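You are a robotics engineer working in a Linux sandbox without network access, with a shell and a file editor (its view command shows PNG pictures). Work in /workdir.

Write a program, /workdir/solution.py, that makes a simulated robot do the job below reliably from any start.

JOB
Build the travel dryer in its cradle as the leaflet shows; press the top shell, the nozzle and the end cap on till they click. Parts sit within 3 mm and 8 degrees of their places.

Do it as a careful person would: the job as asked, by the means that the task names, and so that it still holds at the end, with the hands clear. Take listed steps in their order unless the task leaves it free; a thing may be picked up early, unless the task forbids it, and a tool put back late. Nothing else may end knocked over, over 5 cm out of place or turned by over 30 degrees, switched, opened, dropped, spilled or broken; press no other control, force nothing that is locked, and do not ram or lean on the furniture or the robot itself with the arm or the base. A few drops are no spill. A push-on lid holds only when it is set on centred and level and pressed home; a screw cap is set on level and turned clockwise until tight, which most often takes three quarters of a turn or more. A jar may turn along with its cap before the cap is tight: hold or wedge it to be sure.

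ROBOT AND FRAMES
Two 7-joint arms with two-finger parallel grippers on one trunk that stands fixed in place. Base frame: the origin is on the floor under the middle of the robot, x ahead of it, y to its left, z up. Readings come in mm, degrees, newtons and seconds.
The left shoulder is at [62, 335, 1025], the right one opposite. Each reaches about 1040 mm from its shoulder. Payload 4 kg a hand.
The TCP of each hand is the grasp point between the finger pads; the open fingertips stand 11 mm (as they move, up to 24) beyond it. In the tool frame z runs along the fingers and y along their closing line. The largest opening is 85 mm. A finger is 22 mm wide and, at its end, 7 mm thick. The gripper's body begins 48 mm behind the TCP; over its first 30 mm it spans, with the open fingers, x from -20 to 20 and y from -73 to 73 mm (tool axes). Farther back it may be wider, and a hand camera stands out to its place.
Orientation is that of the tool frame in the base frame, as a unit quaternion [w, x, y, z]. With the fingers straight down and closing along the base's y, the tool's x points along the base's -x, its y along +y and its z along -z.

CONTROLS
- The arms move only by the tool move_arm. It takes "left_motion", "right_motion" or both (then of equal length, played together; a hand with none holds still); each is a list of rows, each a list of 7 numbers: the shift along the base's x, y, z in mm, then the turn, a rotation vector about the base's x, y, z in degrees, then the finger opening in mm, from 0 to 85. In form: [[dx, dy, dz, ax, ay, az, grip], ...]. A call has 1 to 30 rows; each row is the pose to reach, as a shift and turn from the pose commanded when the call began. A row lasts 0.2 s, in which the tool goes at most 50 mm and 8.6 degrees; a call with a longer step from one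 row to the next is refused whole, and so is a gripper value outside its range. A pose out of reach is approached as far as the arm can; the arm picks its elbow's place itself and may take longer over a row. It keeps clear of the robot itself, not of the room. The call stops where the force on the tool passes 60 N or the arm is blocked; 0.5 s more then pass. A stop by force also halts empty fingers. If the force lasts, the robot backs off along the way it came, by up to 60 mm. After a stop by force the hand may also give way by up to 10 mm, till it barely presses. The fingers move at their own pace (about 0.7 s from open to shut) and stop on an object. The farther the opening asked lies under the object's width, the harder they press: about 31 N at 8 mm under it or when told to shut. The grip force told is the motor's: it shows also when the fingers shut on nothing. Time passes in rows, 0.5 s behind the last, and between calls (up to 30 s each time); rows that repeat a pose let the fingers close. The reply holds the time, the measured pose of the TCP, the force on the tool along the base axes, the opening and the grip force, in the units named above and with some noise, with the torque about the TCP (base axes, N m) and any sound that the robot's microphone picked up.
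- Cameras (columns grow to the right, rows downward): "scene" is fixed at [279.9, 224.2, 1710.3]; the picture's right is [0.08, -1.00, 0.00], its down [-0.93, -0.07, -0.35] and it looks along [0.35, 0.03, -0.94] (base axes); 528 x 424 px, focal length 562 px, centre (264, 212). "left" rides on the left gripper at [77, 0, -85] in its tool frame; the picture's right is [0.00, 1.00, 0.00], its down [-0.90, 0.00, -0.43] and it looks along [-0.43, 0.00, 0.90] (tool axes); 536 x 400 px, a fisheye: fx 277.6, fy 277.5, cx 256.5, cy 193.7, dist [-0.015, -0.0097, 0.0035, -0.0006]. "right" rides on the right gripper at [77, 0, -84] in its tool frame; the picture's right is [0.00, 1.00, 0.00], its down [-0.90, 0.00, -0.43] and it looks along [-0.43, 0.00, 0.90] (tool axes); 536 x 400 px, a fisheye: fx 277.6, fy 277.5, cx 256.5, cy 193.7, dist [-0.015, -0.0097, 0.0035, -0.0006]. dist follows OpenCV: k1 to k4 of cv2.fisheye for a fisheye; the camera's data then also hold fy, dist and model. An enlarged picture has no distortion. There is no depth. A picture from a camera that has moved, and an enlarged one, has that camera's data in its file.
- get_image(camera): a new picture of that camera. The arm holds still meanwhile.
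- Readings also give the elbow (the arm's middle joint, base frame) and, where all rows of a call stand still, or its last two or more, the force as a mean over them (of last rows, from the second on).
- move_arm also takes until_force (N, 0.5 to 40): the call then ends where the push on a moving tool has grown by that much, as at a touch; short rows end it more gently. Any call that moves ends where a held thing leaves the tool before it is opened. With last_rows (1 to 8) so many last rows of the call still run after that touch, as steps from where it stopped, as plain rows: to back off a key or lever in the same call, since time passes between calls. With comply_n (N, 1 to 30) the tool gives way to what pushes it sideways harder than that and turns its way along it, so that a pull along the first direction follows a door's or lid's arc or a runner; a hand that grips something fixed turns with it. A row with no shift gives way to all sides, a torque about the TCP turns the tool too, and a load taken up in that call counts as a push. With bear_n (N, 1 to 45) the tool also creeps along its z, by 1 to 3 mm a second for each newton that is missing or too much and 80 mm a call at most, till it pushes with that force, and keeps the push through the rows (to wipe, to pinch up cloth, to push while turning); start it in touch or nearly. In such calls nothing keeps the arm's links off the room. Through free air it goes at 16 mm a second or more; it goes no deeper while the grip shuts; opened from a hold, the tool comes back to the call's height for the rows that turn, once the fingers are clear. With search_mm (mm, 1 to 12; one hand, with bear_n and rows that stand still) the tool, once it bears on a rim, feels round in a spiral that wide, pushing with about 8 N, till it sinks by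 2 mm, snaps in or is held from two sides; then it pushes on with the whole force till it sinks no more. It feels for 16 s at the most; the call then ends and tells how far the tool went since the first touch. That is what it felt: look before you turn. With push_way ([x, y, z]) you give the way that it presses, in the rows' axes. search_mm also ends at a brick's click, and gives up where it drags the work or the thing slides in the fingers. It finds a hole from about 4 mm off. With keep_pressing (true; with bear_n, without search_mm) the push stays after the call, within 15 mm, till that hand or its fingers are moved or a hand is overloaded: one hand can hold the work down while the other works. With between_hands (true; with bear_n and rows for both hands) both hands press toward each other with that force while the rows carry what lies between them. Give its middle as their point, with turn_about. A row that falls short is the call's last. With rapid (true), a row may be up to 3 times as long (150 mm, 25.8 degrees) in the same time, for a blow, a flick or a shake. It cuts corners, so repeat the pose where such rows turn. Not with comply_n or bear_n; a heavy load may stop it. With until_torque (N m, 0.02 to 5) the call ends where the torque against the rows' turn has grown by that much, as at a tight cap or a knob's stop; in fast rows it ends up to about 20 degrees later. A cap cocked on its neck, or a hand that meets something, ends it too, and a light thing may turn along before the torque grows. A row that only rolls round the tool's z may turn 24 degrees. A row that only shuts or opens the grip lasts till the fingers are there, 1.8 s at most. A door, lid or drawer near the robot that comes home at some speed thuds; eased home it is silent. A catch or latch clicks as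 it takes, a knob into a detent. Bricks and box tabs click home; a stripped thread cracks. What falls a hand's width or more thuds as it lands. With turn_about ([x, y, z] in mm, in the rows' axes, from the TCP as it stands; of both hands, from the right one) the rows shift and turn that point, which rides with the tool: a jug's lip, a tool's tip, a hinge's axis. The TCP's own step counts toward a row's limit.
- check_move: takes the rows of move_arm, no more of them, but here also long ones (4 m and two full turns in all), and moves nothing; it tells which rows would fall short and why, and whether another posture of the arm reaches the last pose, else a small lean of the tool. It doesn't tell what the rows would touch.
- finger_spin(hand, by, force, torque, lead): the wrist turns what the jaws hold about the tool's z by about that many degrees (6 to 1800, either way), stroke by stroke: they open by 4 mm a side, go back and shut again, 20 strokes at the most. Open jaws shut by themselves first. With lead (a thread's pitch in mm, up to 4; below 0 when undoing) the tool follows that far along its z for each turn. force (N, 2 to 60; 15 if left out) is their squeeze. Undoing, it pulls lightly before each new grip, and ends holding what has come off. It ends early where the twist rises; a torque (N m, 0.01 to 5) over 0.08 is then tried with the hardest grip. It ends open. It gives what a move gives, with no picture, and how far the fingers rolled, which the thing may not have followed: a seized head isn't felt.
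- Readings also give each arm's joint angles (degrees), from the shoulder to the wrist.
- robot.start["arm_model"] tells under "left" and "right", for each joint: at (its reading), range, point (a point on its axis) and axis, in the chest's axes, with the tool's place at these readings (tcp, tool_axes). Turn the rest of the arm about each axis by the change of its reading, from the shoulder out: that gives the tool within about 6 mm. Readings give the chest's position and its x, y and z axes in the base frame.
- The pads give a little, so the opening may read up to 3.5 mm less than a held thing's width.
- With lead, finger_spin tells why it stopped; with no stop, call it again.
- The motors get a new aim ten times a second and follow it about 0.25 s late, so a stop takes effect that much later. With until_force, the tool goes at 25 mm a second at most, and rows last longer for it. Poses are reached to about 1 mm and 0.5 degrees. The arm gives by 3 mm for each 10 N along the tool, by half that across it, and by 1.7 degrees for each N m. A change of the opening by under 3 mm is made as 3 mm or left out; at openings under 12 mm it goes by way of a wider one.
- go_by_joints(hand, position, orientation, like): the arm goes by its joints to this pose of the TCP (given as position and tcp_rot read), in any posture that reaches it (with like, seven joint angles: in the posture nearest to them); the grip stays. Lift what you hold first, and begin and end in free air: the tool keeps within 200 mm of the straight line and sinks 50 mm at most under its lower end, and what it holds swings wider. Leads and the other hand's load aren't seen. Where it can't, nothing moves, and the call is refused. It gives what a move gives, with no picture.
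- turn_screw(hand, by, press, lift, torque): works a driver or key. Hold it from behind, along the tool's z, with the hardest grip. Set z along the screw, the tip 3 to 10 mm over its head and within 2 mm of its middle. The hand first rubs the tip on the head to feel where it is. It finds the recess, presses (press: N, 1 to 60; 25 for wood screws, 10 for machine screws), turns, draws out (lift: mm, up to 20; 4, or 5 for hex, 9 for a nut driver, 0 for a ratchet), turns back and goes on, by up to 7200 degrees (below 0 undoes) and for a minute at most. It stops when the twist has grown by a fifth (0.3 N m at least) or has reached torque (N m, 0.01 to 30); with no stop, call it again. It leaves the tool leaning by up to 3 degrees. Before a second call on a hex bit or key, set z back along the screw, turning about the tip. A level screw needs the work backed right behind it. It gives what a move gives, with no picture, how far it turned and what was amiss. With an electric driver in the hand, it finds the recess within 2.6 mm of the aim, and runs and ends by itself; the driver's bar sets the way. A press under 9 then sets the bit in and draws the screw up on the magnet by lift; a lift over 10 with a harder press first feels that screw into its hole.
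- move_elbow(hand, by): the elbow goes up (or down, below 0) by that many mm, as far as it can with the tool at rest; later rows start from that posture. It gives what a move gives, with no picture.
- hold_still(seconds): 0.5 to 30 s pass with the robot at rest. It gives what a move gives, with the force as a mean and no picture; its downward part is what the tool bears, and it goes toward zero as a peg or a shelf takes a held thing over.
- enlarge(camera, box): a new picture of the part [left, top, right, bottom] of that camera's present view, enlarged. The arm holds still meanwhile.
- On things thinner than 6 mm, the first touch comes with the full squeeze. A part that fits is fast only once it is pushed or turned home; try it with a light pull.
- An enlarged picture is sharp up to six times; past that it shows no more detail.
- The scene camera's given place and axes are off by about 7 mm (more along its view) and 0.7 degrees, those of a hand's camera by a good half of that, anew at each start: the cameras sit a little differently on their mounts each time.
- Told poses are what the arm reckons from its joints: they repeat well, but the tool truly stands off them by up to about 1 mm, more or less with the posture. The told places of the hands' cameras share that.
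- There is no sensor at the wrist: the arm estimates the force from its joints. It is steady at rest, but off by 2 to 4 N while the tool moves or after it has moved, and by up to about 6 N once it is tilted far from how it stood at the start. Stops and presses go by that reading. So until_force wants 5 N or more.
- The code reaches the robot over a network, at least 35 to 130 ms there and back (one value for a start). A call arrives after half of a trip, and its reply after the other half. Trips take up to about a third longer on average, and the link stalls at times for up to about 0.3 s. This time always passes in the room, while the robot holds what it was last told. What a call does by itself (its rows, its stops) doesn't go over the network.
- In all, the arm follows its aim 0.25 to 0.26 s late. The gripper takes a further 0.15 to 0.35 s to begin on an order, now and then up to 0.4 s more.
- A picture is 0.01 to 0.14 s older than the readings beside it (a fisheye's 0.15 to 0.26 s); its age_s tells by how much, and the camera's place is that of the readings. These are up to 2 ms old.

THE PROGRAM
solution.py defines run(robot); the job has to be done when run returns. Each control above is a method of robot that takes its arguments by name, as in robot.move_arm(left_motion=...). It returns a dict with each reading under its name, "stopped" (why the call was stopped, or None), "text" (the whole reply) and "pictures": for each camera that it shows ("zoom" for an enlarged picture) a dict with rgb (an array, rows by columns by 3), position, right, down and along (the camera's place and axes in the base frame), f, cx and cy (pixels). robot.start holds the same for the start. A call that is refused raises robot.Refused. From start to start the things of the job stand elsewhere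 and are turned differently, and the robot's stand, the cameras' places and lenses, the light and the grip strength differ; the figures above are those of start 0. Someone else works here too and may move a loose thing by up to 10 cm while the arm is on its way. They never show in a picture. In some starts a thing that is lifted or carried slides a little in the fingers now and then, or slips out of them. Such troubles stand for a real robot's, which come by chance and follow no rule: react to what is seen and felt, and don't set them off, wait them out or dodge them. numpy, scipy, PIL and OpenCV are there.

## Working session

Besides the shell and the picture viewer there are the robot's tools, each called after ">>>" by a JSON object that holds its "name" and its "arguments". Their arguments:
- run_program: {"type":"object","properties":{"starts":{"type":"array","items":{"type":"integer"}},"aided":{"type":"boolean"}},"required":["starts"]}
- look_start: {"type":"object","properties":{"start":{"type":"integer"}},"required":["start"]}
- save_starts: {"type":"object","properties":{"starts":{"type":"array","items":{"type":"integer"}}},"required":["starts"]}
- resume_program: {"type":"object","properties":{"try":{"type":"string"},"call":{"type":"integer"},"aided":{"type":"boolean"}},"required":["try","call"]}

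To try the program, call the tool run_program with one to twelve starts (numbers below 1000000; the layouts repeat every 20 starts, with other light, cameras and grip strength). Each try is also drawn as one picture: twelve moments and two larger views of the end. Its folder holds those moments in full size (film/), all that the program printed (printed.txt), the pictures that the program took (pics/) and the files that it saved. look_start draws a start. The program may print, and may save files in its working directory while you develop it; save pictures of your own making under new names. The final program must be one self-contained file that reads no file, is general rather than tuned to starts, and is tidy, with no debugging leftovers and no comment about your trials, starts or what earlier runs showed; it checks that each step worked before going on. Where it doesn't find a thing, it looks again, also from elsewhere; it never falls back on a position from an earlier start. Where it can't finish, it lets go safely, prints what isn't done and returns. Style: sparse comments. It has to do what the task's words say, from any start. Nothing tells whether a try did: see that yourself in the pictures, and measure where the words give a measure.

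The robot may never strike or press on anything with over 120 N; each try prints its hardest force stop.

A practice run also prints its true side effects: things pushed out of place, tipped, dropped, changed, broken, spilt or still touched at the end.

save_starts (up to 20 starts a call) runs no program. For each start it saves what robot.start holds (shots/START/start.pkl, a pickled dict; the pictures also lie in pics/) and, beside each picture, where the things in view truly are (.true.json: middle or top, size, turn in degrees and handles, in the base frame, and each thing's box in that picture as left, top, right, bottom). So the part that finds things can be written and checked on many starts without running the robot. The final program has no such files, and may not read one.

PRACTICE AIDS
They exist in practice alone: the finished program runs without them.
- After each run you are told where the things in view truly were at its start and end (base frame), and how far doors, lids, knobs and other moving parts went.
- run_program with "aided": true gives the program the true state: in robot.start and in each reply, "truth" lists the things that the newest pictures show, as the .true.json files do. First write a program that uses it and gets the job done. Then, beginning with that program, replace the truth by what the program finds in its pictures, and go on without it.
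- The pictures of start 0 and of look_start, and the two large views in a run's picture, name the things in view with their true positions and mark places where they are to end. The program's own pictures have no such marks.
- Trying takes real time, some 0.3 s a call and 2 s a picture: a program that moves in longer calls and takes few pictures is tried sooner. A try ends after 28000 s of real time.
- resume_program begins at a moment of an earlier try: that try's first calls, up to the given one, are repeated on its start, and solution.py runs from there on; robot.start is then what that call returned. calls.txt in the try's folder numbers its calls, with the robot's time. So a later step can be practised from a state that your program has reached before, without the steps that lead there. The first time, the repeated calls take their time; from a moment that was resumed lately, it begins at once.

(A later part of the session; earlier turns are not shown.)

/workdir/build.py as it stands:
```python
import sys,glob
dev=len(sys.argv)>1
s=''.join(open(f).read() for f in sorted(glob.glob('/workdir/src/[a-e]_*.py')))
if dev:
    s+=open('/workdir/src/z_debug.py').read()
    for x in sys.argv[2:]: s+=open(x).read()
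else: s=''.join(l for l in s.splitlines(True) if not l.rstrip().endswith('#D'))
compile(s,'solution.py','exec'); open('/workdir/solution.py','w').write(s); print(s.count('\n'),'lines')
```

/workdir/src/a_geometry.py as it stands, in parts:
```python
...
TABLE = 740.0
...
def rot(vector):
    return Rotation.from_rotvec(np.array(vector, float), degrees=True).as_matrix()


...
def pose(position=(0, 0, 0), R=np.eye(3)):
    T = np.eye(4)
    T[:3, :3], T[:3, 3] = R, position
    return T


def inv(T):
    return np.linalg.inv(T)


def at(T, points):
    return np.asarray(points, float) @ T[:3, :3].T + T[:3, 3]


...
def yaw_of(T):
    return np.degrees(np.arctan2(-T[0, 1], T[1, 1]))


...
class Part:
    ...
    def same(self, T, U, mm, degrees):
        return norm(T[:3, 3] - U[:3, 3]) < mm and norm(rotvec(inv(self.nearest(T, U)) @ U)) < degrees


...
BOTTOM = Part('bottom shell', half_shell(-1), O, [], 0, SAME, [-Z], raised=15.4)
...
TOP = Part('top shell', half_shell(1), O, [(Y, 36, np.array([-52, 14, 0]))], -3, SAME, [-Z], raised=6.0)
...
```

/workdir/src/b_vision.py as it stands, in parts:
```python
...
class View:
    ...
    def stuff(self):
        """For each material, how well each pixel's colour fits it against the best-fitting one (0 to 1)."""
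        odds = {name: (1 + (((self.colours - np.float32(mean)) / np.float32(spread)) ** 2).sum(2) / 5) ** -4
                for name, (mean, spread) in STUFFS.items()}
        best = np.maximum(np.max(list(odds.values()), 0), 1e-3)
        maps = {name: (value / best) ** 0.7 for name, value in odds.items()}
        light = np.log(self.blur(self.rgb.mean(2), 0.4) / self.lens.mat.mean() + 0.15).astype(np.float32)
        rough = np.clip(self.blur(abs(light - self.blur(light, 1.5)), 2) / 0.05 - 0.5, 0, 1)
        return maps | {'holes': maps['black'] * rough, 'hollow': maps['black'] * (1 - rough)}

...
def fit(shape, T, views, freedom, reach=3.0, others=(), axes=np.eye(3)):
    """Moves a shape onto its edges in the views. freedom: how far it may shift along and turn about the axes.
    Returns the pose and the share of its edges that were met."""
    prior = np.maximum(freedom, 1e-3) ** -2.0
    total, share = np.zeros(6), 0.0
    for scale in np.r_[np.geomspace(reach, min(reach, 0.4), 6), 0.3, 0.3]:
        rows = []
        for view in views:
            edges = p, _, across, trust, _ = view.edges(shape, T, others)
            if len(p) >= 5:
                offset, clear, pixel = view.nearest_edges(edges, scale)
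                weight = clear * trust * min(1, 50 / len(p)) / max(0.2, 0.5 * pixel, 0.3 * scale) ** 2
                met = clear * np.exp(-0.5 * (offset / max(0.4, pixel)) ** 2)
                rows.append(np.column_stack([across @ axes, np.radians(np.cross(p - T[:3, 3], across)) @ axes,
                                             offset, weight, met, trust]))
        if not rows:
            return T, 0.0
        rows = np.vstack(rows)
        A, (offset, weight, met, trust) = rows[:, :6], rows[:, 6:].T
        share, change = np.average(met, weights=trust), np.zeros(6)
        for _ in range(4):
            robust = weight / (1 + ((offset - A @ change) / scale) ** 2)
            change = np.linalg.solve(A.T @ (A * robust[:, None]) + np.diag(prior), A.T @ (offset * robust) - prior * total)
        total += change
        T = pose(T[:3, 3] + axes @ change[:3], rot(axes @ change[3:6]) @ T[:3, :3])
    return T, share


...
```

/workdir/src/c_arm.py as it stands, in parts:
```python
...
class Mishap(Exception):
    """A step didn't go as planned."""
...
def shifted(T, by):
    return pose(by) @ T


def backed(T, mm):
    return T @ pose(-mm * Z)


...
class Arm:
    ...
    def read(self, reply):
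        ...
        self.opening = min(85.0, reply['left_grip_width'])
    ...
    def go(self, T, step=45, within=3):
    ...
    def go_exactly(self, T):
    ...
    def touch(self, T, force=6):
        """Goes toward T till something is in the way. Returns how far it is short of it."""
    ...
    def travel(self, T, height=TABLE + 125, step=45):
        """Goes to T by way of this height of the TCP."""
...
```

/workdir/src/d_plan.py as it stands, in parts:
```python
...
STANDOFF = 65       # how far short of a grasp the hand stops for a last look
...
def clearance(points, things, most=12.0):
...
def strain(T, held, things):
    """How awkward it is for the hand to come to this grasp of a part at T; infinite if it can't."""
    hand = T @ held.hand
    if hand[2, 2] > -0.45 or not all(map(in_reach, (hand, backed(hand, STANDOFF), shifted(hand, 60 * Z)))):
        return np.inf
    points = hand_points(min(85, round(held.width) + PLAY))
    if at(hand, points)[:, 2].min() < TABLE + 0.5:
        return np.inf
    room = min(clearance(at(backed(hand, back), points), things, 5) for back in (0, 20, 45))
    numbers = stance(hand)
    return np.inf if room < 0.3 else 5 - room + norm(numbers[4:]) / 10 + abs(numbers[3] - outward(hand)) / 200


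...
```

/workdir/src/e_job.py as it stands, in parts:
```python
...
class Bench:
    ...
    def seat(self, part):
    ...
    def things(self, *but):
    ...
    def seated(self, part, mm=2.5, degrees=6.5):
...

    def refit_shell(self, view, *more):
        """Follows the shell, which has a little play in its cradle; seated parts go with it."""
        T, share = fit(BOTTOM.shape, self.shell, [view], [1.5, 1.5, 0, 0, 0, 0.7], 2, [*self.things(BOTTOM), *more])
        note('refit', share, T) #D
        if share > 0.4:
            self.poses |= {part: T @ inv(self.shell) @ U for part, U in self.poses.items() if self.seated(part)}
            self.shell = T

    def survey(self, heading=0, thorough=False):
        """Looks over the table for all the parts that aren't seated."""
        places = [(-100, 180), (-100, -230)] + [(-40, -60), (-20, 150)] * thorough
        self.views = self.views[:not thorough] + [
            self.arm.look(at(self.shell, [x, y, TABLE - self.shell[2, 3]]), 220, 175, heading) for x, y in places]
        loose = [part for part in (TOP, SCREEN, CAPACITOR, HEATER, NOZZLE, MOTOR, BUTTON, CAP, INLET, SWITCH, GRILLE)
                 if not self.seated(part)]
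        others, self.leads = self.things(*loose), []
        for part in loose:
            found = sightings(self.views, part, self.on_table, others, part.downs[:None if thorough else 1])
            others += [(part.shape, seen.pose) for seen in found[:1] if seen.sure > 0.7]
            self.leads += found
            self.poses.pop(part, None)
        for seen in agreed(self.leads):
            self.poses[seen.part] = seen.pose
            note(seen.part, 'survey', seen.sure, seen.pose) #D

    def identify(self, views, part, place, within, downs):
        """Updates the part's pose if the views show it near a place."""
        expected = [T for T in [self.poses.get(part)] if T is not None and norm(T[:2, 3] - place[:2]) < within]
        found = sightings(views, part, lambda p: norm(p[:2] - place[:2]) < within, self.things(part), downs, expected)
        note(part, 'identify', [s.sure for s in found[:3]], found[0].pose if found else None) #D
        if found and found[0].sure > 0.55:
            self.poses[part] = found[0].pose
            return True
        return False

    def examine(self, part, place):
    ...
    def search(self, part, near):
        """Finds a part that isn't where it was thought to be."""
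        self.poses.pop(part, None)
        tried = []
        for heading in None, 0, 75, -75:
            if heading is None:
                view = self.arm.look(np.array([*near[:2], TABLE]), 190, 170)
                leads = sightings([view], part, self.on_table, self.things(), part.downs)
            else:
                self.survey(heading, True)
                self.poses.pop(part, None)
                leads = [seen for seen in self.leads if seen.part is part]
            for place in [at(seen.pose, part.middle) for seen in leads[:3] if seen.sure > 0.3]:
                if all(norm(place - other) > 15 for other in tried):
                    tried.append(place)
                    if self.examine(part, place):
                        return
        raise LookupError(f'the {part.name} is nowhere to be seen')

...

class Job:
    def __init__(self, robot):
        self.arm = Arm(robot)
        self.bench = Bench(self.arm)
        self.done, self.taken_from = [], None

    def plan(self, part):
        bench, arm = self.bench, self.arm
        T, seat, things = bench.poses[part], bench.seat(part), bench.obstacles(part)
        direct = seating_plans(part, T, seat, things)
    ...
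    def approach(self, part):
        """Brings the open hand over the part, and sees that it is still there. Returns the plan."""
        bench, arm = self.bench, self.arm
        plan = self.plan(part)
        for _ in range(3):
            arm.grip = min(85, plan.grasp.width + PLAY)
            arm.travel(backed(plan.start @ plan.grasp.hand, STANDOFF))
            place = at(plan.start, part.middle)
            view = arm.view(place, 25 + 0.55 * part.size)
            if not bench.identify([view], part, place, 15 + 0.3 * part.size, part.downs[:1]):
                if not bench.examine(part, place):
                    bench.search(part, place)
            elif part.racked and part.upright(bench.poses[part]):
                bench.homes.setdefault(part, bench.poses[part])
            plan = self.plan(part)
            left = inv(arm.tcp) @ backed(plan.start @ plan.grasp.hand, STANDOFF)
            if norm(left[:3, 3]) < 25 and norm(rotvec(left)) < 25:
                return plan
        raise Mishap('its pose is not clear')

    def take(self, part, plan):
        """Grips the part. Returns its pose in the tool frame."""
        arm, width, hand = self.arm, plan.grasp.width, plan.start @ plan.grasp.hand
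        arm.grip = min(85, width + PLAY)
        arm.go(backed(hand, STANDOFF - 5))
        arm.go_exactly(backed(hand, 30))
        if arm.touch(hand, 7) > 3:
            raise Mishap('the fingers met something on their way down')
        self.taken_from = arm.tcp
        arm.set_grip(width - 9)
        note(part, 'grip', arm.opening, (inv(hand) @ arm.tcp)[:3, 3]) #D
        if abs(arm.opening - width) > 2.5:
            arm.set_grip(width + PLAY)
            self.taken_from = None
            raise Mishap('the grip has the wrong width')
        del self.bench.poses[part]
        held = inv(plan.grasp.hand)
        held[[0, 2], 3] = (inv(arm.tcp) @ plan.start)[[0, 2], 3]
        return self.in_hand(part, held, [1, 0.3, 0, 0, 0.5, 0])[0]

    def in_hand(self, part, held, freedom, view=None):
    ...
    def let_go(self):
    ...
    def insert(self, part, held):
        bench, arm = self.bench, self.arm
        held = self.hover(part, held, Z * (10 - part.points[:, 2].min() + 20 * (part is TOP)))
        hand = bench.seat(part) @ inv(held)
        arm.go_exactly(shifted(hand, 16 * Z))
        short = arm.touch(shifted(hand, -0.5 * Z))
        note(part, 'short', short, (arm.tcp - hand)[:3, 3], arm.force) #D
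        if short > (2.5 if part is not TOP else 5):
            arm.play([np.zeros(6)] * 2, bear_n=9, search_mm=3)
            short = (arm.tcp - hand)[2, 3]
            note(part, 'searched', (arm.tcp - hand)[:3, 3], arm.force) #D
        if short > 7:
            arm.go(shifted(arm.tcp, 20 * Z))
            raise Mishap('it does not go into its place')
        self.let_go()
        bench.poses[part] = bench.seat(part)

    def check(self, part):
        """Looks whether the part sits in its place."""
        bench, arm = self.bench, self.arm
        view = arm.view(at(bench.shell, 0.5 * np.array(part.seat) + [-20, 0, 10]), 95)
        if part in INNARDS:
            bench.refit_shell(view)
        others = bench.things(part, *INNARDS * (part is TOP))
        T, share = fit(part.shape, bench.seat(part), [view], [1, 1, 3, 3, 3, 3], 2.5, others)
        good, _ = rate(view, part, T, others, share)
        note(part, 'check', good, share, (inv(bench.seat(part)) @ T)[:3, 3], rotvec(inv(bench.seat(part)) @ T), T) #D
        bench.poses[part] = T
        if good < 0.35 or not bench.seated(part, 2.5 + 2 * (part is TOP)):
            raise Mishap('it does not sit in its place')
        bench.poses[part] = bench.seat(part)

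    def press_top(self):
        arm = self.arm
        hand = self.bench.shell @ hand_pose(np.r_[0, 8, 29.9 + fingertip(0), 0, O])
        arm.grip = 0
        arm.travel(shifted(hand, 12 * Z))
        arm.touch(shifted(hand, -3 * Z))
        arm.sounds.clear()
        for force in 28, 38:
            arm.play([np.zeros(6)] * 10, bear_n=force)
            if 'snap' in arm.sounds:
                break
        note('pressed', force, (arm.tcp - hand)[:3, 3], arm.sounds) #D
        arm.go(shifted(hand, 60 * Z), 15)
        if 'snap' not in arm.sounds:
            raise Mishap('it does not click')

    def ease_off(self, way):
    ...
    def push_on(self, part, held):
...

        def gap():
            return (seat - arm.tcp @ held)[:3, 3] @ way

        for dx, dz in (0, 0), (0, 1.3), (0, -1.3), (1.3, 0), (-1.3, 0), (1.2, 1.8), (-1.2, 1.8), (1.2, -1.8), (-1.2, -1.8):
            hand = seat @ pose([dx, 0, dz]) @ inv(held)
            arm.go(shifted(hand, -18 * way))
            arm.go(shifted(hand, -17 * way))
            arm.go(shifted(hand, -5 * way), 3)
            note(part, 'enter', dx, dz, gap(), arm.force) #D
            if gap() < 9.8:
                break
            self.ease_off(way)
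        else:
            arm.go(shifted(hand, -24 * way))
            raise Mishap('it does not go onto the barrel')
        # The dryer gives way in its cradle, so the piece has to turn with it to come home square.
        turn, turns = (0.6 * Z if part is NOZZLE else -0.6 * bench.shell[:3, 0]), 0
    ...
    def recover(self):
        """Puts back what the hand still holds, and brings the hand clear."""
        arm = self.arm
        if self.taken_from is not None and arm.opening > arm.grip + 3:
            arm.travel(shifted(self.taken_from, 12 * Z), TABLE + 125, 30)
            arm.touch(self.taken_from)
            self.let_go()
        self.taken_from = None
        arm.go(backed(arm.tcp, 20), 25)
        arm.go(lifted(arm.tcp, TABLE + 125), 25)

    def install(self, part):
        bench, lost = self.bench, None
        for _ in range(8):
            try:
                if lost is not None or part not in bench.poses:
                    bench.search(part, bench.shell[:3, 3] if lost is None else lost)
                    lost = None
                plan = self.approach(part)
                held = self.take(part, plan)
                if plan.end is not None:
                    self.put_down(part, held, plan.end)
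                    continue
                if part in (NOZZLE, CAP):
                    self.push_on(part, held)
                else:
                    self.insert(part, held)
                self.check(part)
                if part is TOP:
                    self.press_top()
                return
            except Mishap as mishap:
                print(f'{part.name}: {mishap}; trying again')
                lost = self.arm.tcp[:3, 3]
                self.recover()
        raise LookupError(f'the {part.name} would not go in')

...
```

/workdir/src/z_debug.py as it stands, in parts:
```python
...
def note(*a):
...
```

```bash
cd /workdir; python3 - <<'E'
s=open('src/b_vision.py').read()
s=s.replace("met = clear * np.exp(-0.5 * (offset / max(0.4, pixel)) ** 2)","met = clear * np.exp(-0.5 * (offset / max(0.5, pixel)) ** 2)")
s=s.replace("""        maps = {name: (value / best) ** 0.7 for name, value in odds.items()}
""","""        maps = {name: (value / best) ** 0.7 for name, value in odds.items()}
        for name in 'cream', 'silver':
            maps[name] = np.maximum(maps[name], 0.7 * maps['white'])
""")
open('src/b_vision.py','w').write(s)

s=open('src/e_job.py').read()
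i=s.index("    def refit_shell("); j=s.index("    def survey(")
s=s[:i]+'''    def refit_shell(self, view, *more):
        """Follows the shell, which has a little play in its cradle; seated parts go with it."""
        T, share = fit(BOTTOM.shape, self.shell, [view], [1.5, 1.5, 0, 0, 0, 0.7], 2, [*self.things(BOTTOM), *more])
        note('refit', share, T) #D
        if share > 0.4:
            T = pose((T + self.shell)[:3, 3] / 2, rot(Z * (yaw_of(T) + yaw_of(self.shell)) / 2))
            self.poses |= {part: T @ inv(self.shell) @ U for part, U in self.poses.items() if self.seated(part)}
            self.shell = T

'''+s[j:]
s=s.replace('''        if found and found[0].sure > 0.55:
            self.poses[part] = found[0].pose
            return True
        return False
''','''        if found and found[0].sure > (0.38 if expected and part.same(found[0].pose, expected[0], 7, 12) else 0.52):
            self.poses[part] = found[0].pose
            return True
        return False
''')
s=s.replace('''                self.survey(heading, True)
                self.poses.pop(part, None)
''','''                self.survey(heading, True)
''')
s=s.replace('''        raise LookupError(f'the {part.name} is nowhere to be seen')''','''            self.poses.pop(part, None)
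        raise LookupError(f'the {part.name} is nowhere to be seen')''')
s=s.replace('''        return self.in_hand(part, held, [1, 0.3, 0, 0, 0.5, 0])[0]
''','''        seen, _ = self.in_hand(part, held, [1, 0.5, 0, 0, 0.3, 0])
        held[0, 3] += np.clip(seen[0, 3] - held[0, 3], -1.5, 1.5) / 2
        return held
''')
s=s.replace("        self.taken_from = arm.tcp\n","        self.taken_from = part, plan.start, arm.tcp\n")
s=s.replace('''            arm.travel(shifted(self.taken_from, 12 * Z), TABLE + 125, 30)
            arm.touch(self.taken_from)
''','''            part, self.bench.poses[part], hand = self.taken_from
            arm.travel(shifted(hand, 12 * Z), TABLE + 125, 30)
            arm.touch(hand)
''')
i=s.index("        arm.go_exactly(shifted(hand, 16 * Z))"); j=s.index("    def check(")
s=s[:i]+'''        tries = []
        for dx, dy in TRIES:
            aim = shifted(hand, [dx, dy, -0.5])
            arm.go_exactly(shifted(aim, Z * (min(tries)[0] + 5 if tries else 15)))
            tries.append((arm.touch(aim), dx, dy))
            note(part, 'short', tries[-1], (arm.tcp - hand)[:3, 3], arm.force) #D
            if tries[-1][0] < 2.6:
                break
            arm.go(shifted(arm.tcp, 4 * Z))
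        else:
            short, dx, dy = min(tries)
            aim = shifted(hand, [dx, dy, -0.5])
            arm.go_exactly(shifted(aim, 18 * Z))
            if short > 8:
                raise Mishap('it does not go into its place')
            arm.touch(aim, 10)
        self.let_go()
        bench.poses[part] = bench.seat(part)

'''+s[j:]
s=s.replace("arm.go_exactly(shifted(aim, Z * (min(tries)[0] + 5 if tries else 15)))","arm.go_exactly(shifted(aim, Z * (max(tries)[0] + 4 if tries else 15)))")
s=s.replace('''class Job:
''','''# Offsets at which a part is offered to its place, till it goes in.
TRIES = [(0, 0), (-1, 0), (0, 1.2), (0, -1.2), (1, 0), (-1.2, 1.2), (-1.2, -1.2), (1.2, 1.2), (1.2, -1.2),
         (-2.2, 0), (0, 2.4), (0, -2.4), (2.2, 0)]


class Job:
''')
s=s.replace('''        if good < 0.35 or not bench.seated(part, 2.5 + 2 * (part is TOP)):
            raise Mishap('it does not sit in its place')
        bench.poses[part] = bench.seat(part)
''','''        if good < 0.25 or not bench.seated(part, 3 + 3 * (part is TOP), 8):
            raise Mishap('it does not sit in its place')
        if part is not TOP:
            bench.poses[part] = bench.seat(part)
''')
s=s.replace('''        arm.go(shifted(hand, 60 * Z), 15)
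        if 'snap' not in arm.sounds:
            raise Mishap('it does not click')
''','''        arm.go(shifted(hand, 45 * Z), 15)
        if 'snap' not in arm.sounds:
            raise Mishap('it does not click')
        self.bench.poses[TOP] = self.bench.shell
''')
s=s.replace("            arm.go(shifted(hand, -5 * way), 3)\n","            arm.go(shifted(hand, -5 * way), 3, np.inf)\n")
s=s.replace('''        bench, lost = self.bench, None
''','''        bench, lost = self.bench, self.bench.shell[:3, 3]
''').replace('''                if lost is not None or part not in bench.poses:
                    bench.search(part, bench.shell[:3, 3] if lost is None else lost)
                    lost = None
''','''                if part not in bench.poses:
                    bench.search(part, lost)
''')
s=s.replace('''            plan = self.plan(part)
            left =''','''            plan = self.plan(part)
            left =''')
s=s.replace('''        arm.go(backed(hand, STANDOFF - 5))
''','')
s=s.replace("arm.go_exactly(backed(hand, 30))","arm.go_exactly(backed(hand, 35))")
open('src/e_job.py','w').write(s)
s=open('src/d_plan.py').read()
s=s.replace("clearance(at(backed(hand, back), points), things, 5)","clearance(at(backed(hand, back), points), things, 4)").replace("else 5 - room","else 4 - room")
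open('src/d_plan.py','w').write(s)
E
python3 build.py dev
```

```text
1349 lines
```

>>> {"name": "run_program", "arguments": {"starts": [0,1,2,3,5,19], "aided": true}}

```text
start 0: the program ran to its end; ended at 937 s after 786 calls; force stops 0; side effects: none; picture: runs/026_start0/film.png
truly, at the start (base frame, mm): heater middle [750.0, 412.0, 760.0], turned -168.0 degrees; fan motor middle [773.0, 499.0, 760.0], turned -85.0 degrees; mouth grille middle [682.0, 420.0, 761.0], turned 0.0 degrees; intake screen middle [682.0, 500.0, 764.0], turned 0.0 degrees; cold shot button middle [608.0, -9.0, 750.0], turned -133.0 degrees; switch block middle [567.0, 216.0, 750.0], turned 95.0 degrees; capacitor middle [568.0, 270.0, 750.0], turned -33.0 degrees; cord inlet middle [803.0, 296.0, 750.0], turned 40.0 degrees; top shell middle [713.0, 110.0, 763.0], turned -100.0 degrees; slim nozzle middle [596.0, 410.0, 766.0], turned 90.0 degrees; end cap middle [595.0, 511.0, 769.0], turned 180.0 degrees; new fan middle [668.0, -53.0, 752.0], turned -90.0 degrees; filter cap middle [728.0, -188.0, 884.0], turned -25.0 degrees; blow-dryer body middle [749.0, -142.0, 813.0], turned -25.0 degrees
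truly, at the end (base frame, mm): heater middle [743.0, 271.0, 786.0], turned -94.0 degrees; fan motor middle [743.0, 318.0, 786.0], turned -101.0 degrees; mouth grille middle [743.0, 239.0, 786.0], turned 0.0 degrees; intake screen middle [743.0, 346.0, 786.0], turned 8.0 degrees; cold shot button middle [700.0, 300.0, 785.0], turned -90.0 degrees; switch block middle [672.0, 300.0, 785.0], turned -90.0 degrees; capacitor middle [641.0, 306.0, 785.0], turned -90.0 degrees; top shell middle [690.0, 292.0, 801.0], turned -90.0 degrees; slim nozzle middle [743.0, 205.0, 786.0], turned 148.0 degrees; end cap middle [743.0, 366.0, 786.0], turned 180.0 degrees; bottom shell middle [690.0, 292.0, 771.0], turned -90.0 degrees; travel dryer leaflet middle [933.0, 301.0, 873.0], turned -90.0 degrees; little funnel middle [703.0, -416.0, 762.0], turned -90.0 degrees; new fan middle [668.0, -53.0, 752.0], turned -90.0 degrees
324s capacitor: it does not sit in its place; trying again
411s capacitor: it does not sit in its place; trying again
499s capacitor: it does not sit in its place; trying again
674s nozzle: it does not sit in its place; trying again
743s end cap: it does not click; trying again
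802s end cap: it does not click; trying again
849s end cap: it does not click; trying again
894s end cap: it does not click; trying again

start 1: the program ran to its end; ended at 425 s after 338 calls; force stops 0; side effects: none; picture: runs/026_start1/film.png
truly, at the start (base frame, mm): heater middle [756.0, 403.0, 760.0], turned -159.0 degrees; fan motor middle [790.0, 475.0, 760.0], turned -79.0 degrees; mouth grille middle [682.0, 370.0, 761.0], turned 0.0 degrees; intake screen middle [682.0, 450.0, 764.0], turned 0.0 degrees; cold shot button middle [615.0, -80.0, 750.0], turned -176.0 degrees; switch block middle [559.0, 145.0, 750.0], turned 84.0 degrees; capacitor middle [620.0, -14.0, 750.0], turned -62.0 degrees; cord inlet middle [583.0, 61.0, 750.0], turned 150.0 degrees; top shell middle [730.0, 48.0, 763.0], turned -90.0 degrees; slim nozzle middle [596.0, 360.0, 766.0], turned 90.0 degrees; end cap middle [595.0, 461.0, 769.0], turned 180.0 degrees; square lotion bottle middle [708.0, -533.0, 779.0], turned -82.0 degrees; little funnel middle [703.0, -466.0, 762.0], turned -90.0 degrees; kit caddy middle [738.0, -671.0, 754.0], turned -90.0 degrees; square spray bottle middle [788.0, -533.0, 779.0], turned -82.0 degrees; square shampoo bottle middle [788.0, -466.0, 779.0], turned -82.0 degrees
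truly, at the end (base frame, mm): heater middle [743.0, 221.0, 786.0], turned 179.0 degrees; fan motor middle [744.0, 268.0, 786.0], turned -90.0 degrees; mouth grille middle [743.0, 189.0, 786.0], turned 2.0 degrees; intake screen middle [743.0, 297.0, 786.0], turned -170.0 degrees; cold shot button middle [700.0, 250.0, 785.0], turned -89.0 degrees; switch block middle [671.0, 250.0, 785.0], turned -89.0 degrees; capacitor middle [642.0, 256.0, 785.0], turned -91.0 degrees; cord inlet middle [619.0, 257.0, 785.0], turned -90.0 degrees; top shell middle [690.0, 242.0, 801.0], turned -90.0 degrees; slim nozzle middle [743.0, 155.0, 787.0], turned -163.0 degrees; end cap middle [743.0, 316.0, 786.0], turned 179.0 degrees; bottom shell middle [690.0, 242.0, 771.0], turned -90.0 degrees; travel dryer leaflet middle [940.0, 261.0, 873.0], turned -91.0 degrees; filter cap middle [728.0, -238.0, 884.0], turned -25.0 degrees; lint basket middle [728.0, -238.0, 883.0], turned -90.0 degrees; new fan middle [668.0, -103.0, 752.0], turned -90.0 degrees
99s heater: it slipped from the fingers; trying again
126s heater: it slipped from the fingers; trying again

start 2: the program ran to its end; ended at 528 s after 405 calls; force stops 0; side effects: none; picture: runs/026_start2/film.png
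truly, at the start (base frame, mm): heater middle [757.0, 365.0, 760.0], turned 176.0 degrees; fan motor middle [825.0, 482.0, 760.0], turned -107.0 degrees; mouth grille middle [682.0, 370.0, 761.0], turned 0.0 degrees; intake screen middle [682.0, 450.0, 764.0], turned 0.0 degrees; cold shot button middle [579.0, -29.0, 750.0], turned -77.0 degrees; switch block middle [570.0, 87.0, 750.0], turned 125.0 degrees; capacitor middle [554.0, 234.0, 750.0], turned 53.0 degrees; cord inlet middle [818.0, 235.0, 750.0], turned -66.0 degrees; top shell middle [731.0, 69.0, 763.0], turned -86.0 degrees; slim nozzle middle [596.0, 360.0, 766.0], turned 90.0 degrees; end cap middle [595.0, 461.0, 769.0], turned 180.0 degrees; bottom shell middle [690.0, 243.0, 771.0], turned -90.0 degrees; new fan middle [668.0, -103.0, 752.0], turned -90.0 degrees; filter cap middle [728.0, -238.0, 884.0], turned -25.0 degrees
truly, at the end (base frame, mm): heater middle [743.0, 222.0, 786.0], turned 92.0 degrees; fan motor middle [743.0, 268.0, 786.0], turned -72.0 degrees; mouth grille middle [743.0, 190.0, 786.0], turned 0.0 degrees; intake screen middle [743.0, 297.0, 786.0], turned 1.0 degrees; cold shot button middle [700.0, 250.0, 785.0], turned -91.0 degrees; switch block middle [671.0, 251.0, 785.0], turned -90.0 degrees; capacitor middle [641.0, 257.0, 785.0], turned 90.0 degrees; cord inlet middle [618.0, 256.0, 785.0], turned -90.0 degrees; top shell middle [690.0, 243.0, 801.0], turned -90.0 degrees; slim nozzle middle [743.0, 156.0, 786.0], turned -121.0 degrees; end cap middle [743.0, 316.0, 786.0], turned -180.0 degrees; bottom shell middle [690.0, 243.0, 771.0], turned -90.0 degrees; travel dryer leaflet middle [943.0, 224.0, 873.0], turned -90.0 degrees; filter cap middle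 [728.0, -238.0, 884.0], turned -25.0 degrees; new fan middle [668.0, -103.0, 752.0], turned -90.0 degrees
139s fan motor: it slipped from the fingers; trying again
179s fan motor: it does not sit in its place; trying again

start 3: the program ran to its end; ended at 551 s after 413 calls; force stops 0; side effects: none; picture: runs/026_start3/film.png
truly, at the start (base frame, mm): heater middle [765.0, 425.0, 760.0], turned 152.0 degrees; fan motor middle [830.0, 521.0, 760.0], turned -130.0 degrees; mouth grille middle [682.0, 420.0, 761.0], turned 0.0 degrees; intake screen middle [682.0, 500.0, 764.0], turned 0.0 degrees; cold shot button middle [623.0, 182.0, 750.0], turned -84.0 degrees; switch block middle [568.0, 179.0, 750.0], turned 60.0 degrees; capacitor middle [593.0, 11.0, 750.0], turned -13.0 degrees; cord inlet middle [561.0, 288.0, 750.0], turned 100.0 degrees; top shell middle [730.0, 98.0, 763.0], turned -90.0 degrees; slim nozzle middle [596.0, 410.0, 766.0], turned 90.0 degrees; end cap middle [595.0, 511.0, 769.0], turned 180.0 degrees; bottom shell middle [690.0, 293.0, 771.0], turned -90.0 degrees; filter cap middle [728.0, -188.0, 884.0], turned -25.0 degrees; lint basket middle [728.0, -188.0, 883.0], turned -90.0 degrees
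truly, at the end (base frame, mm): heater middle [743.0, 272.0, 786.0], turned -94.0 degrees; fan motor middle [743.0, 318.0, 786.0], turned -94.0 degrees; mouth grille middle [743.0, 240.0, 786.0], turned -6.0 degrees; intake screen middle [743.0, 347.0, 786.0], turned -31.0 degrees; cold shot button middle [700.0, 301.0, 785.0], turned -90.0 degrees; switch block middle [671.0, 300.0, 785.0], turned -90.0 degrees; capacitor middle [642.0, 307.0, 785.0], turned 90.0 degrees; cord inlet middle [618.0, 307.0, 785.0], turned -90.0 degrees; top shell middle [690.0, 292.0, 801.0], turned -90.0 degrees; slim nozzle middle [743.0, 205.0, 786.0], turned -161.0 degrees; end cap middle [743.0, 366.0, 786.0], turned 178.0 degrees; bottom shell middle [690.0, 292.0, 771.0], turned -90.0 degrees; travel dryer leaflet middle [939.0, 255.0, 873.0], turned -91.0 degrees; new fan middle [668.0, -53.0, 752.0], turned -90.0 degrees; little funnel middle [703.0, -416.0, 762.0], turned -90.0 degrees
292s switch block: the grip has the wrong width; trying again

start 5: the program ran to its end; ended at 578 s after 479 calls; force stops 0; side effects: none; picture: runs/026_start5/film.png
truly, at the start (base frame, mm): heater middle [794.0, 542.0, 760.0], turned -171.0 degrees; fan motor middle [784.0, 610.0, 760.0], turned -96.0 degrees; mouth grille middle [682.0, 520.0, 761.0], turned 0.0 degrees; intake screen middle [682.0, 600.0, 764.0], turned 0.0 degrees; cold shot button middle [573.0, 418.0, 750.0], turned -72.0 degrees; switch block middle [604.0, 254.0, 750.0], turned 74.0 degrees; capacitor middle [590.0, 100.0, 750.0], turned 131.0 degrees; cord inlet middle [565.0, 197.0, 750.0], turned 96.0 degrees; top shell middle [734.0, 195.0, 763.0], turned -92.0 degrees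; slim nozzle middle [596.0, 510.0, 766.0], turned 90.0 degrees; end cap middle [595.0, 611.0, 769.0], turned 180.0 degrees; new fan middle [668.0, 47.0, 752.0], turned -90.0 degrees; filter cap middle [728.0, -88.0, 884.0], turned -25.0 degrees; blow-dryer body middle [750.0, -42.0, 813.0], turned -25.0 degrees
truly, at the end (base frame, mm): heater middle [743.0, 371.0, 786.0], turned -106.0 degrees; fan motor middle [743.0, 418.0, 786.0], turned -101.0 degrees; mouth grille middle [743.0, 340.0, 786.0], turned -1.0 degrees; intake screen middle [743.0, 447.0, 785.0], turned -1.0 degrees; cold shot button middle [700.0, 400.0, 785.0], turned -91.0 degrees; switch block middle [672.0, 400.0, 785.0], turned -90.0 degrees; capacitor middle [641.0, 406.0, 785.0], turned 90.0 degrees; cord inlet middle [618.0, 406.0, 785.0], turned -90.0 degrees; top shell middle [690.0, 392.0, 801.0], turned -90.0 degrees; slim nozzle middle [744.0, 305.0, 787.0], turned -155.0 degrees; end cap middle [743.0, 466.0, 786.0], turned 177.0 degrees; bottom shell middle [690.0, 392.0, 771.0], turned -90.0 degrees; travel dryer leaflet middle [935.0, 395.0, 873.0], turned -90.0 degrees; new fan middle [668.0, 47.0, 752.0], turned -90.0 degrees
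364s capacitor: it slipped from the fingers; trying again
399s capacitor: it does not sit in its place; trying again

start 19: the program crashed; ended at 638 s after 561 calls; force stops 0; side effects: td switch is still touched; td cap is still touched; picture: runs/026_start19/film.png
truly, at the start (base frame, mm): heater middle [763.0, 409.0, 760.0], turned -174.0 degrees; fan motor middle [761.0, 521.0, 760.0], turned -140.0 degrees; mouth grille middle [682.0, 420.0, 761.0], turned 0.0 degrees; intake screen middle [682.0, 500.0, 764.0], turned 0.0 degrees; cold shot button middle [576.0, 327.0, 750.0], turned 91.0 degrees; switch block middle [580.0, 52.0, 750.0], turned 84.0 degrees; capacitor middle [558.0, -28.0, 750.0], turned 180.0 degrees; cord inlet middle [584.0, 100.0, 750.0], turned 126.0 degrees; top shell middle [706.0, 79.0, 763.0], turned 85.0 degrees; slim nozzle middle [596.0, 410.0, 766.0], turned 90.0 degrees; end cap middle [595.0, 511.0, 769.0], turned 180.0 degrees; filter cap middle [728.0, -188.0, 884.0], turned -25.0 degrees; new fan middle [668.0, -53.0, 752.0], turned -90.0 degrees; blow-dryer body middle [749.0, -142.0, 813.0], turned -25.0 degrees
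truly, at the end (base frame, mm): heater middle [744.0, 262.0, 805.0], turned -84.0 degrees; fan motor middle [744.0, 311.0, 793.0], turned -87.0 degrees; mouth grille middle [743.0, 232.0, 813.0], turned -40.0 degrees; intake screen middle [744.0, 336.0, 787.0], turned -45.0 degrees; cold shot button middle [701.0, 290.0, 796.0], turned -90.0 degrees; switch block middle [672.0, 289.0, 796.0], turned -90.0 degrees; capacitor middle [643.0, 307.0, 801.0], turned -93.0 degrees; cord inlet middle [619.0, 296.0, 792.0], turned -90.0 degrees; top shell middle [706.0, 79.0, 763.0], turned 85.0 degrees; slim nozzle middle [596.0, 410.0, 766.0], turned 90.0 degrees; end cap middle [595.0, 511.0, 769.0], turned 180.0 degrees; bottom shell middle [691.0, 278.0, 784.0], turned -90.0 degrees; travel dryer leaflet middle [931.0, 315.0, 873.0], turned -91.0 degrees; new fan middle [668.0, -53.0, 752.0], turned -90.0 degrees; little funnel middle [703.0, -416.0, 762.0], turned -90.0 degrees
283s capacitor: it does not sit in its place; trying again
371s capacitor: it does not sit in its place; trying again
464s capacitor: it does not sit in its place; trying again
550s capacitor: it does not sit in its place; trying again
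623s capacitor: it does not go into its place; trying again
630s Giving up: the hand fell short (out of reach). Not done: capacitor, top shell, nozzle, end cap
Traceback (most recent call last):
  File "solution.py", line 1340, in run
    def run(robot): _run(Counting(robot))
                    ~~~~^^^^^^^^^^^^^^^^^
  File "solution.py", line 1298, in run
    job.recover()
    ~~~~~~~~~~~^^
  File "solution.py", line 1251, in recover
    arm.travel(shifted(hand, 12 * Z), TABLE + 125, 30)
    ~~~~~~~~~~^^^^^^^^^^^^^^^^^^^^^^^^^^^^^^^^^^^^^^^^
  File "solution.py", line 721, in travel
    self.go(U, step)
    ~~~~~~~^^^^^^^^^
  File "solution.py", line 704, in go
    raise Mishap(f'the hand fell short ({stopped or "out of reach"})')
<run_path>.Mishap: the hand fell short (out of reach)
```

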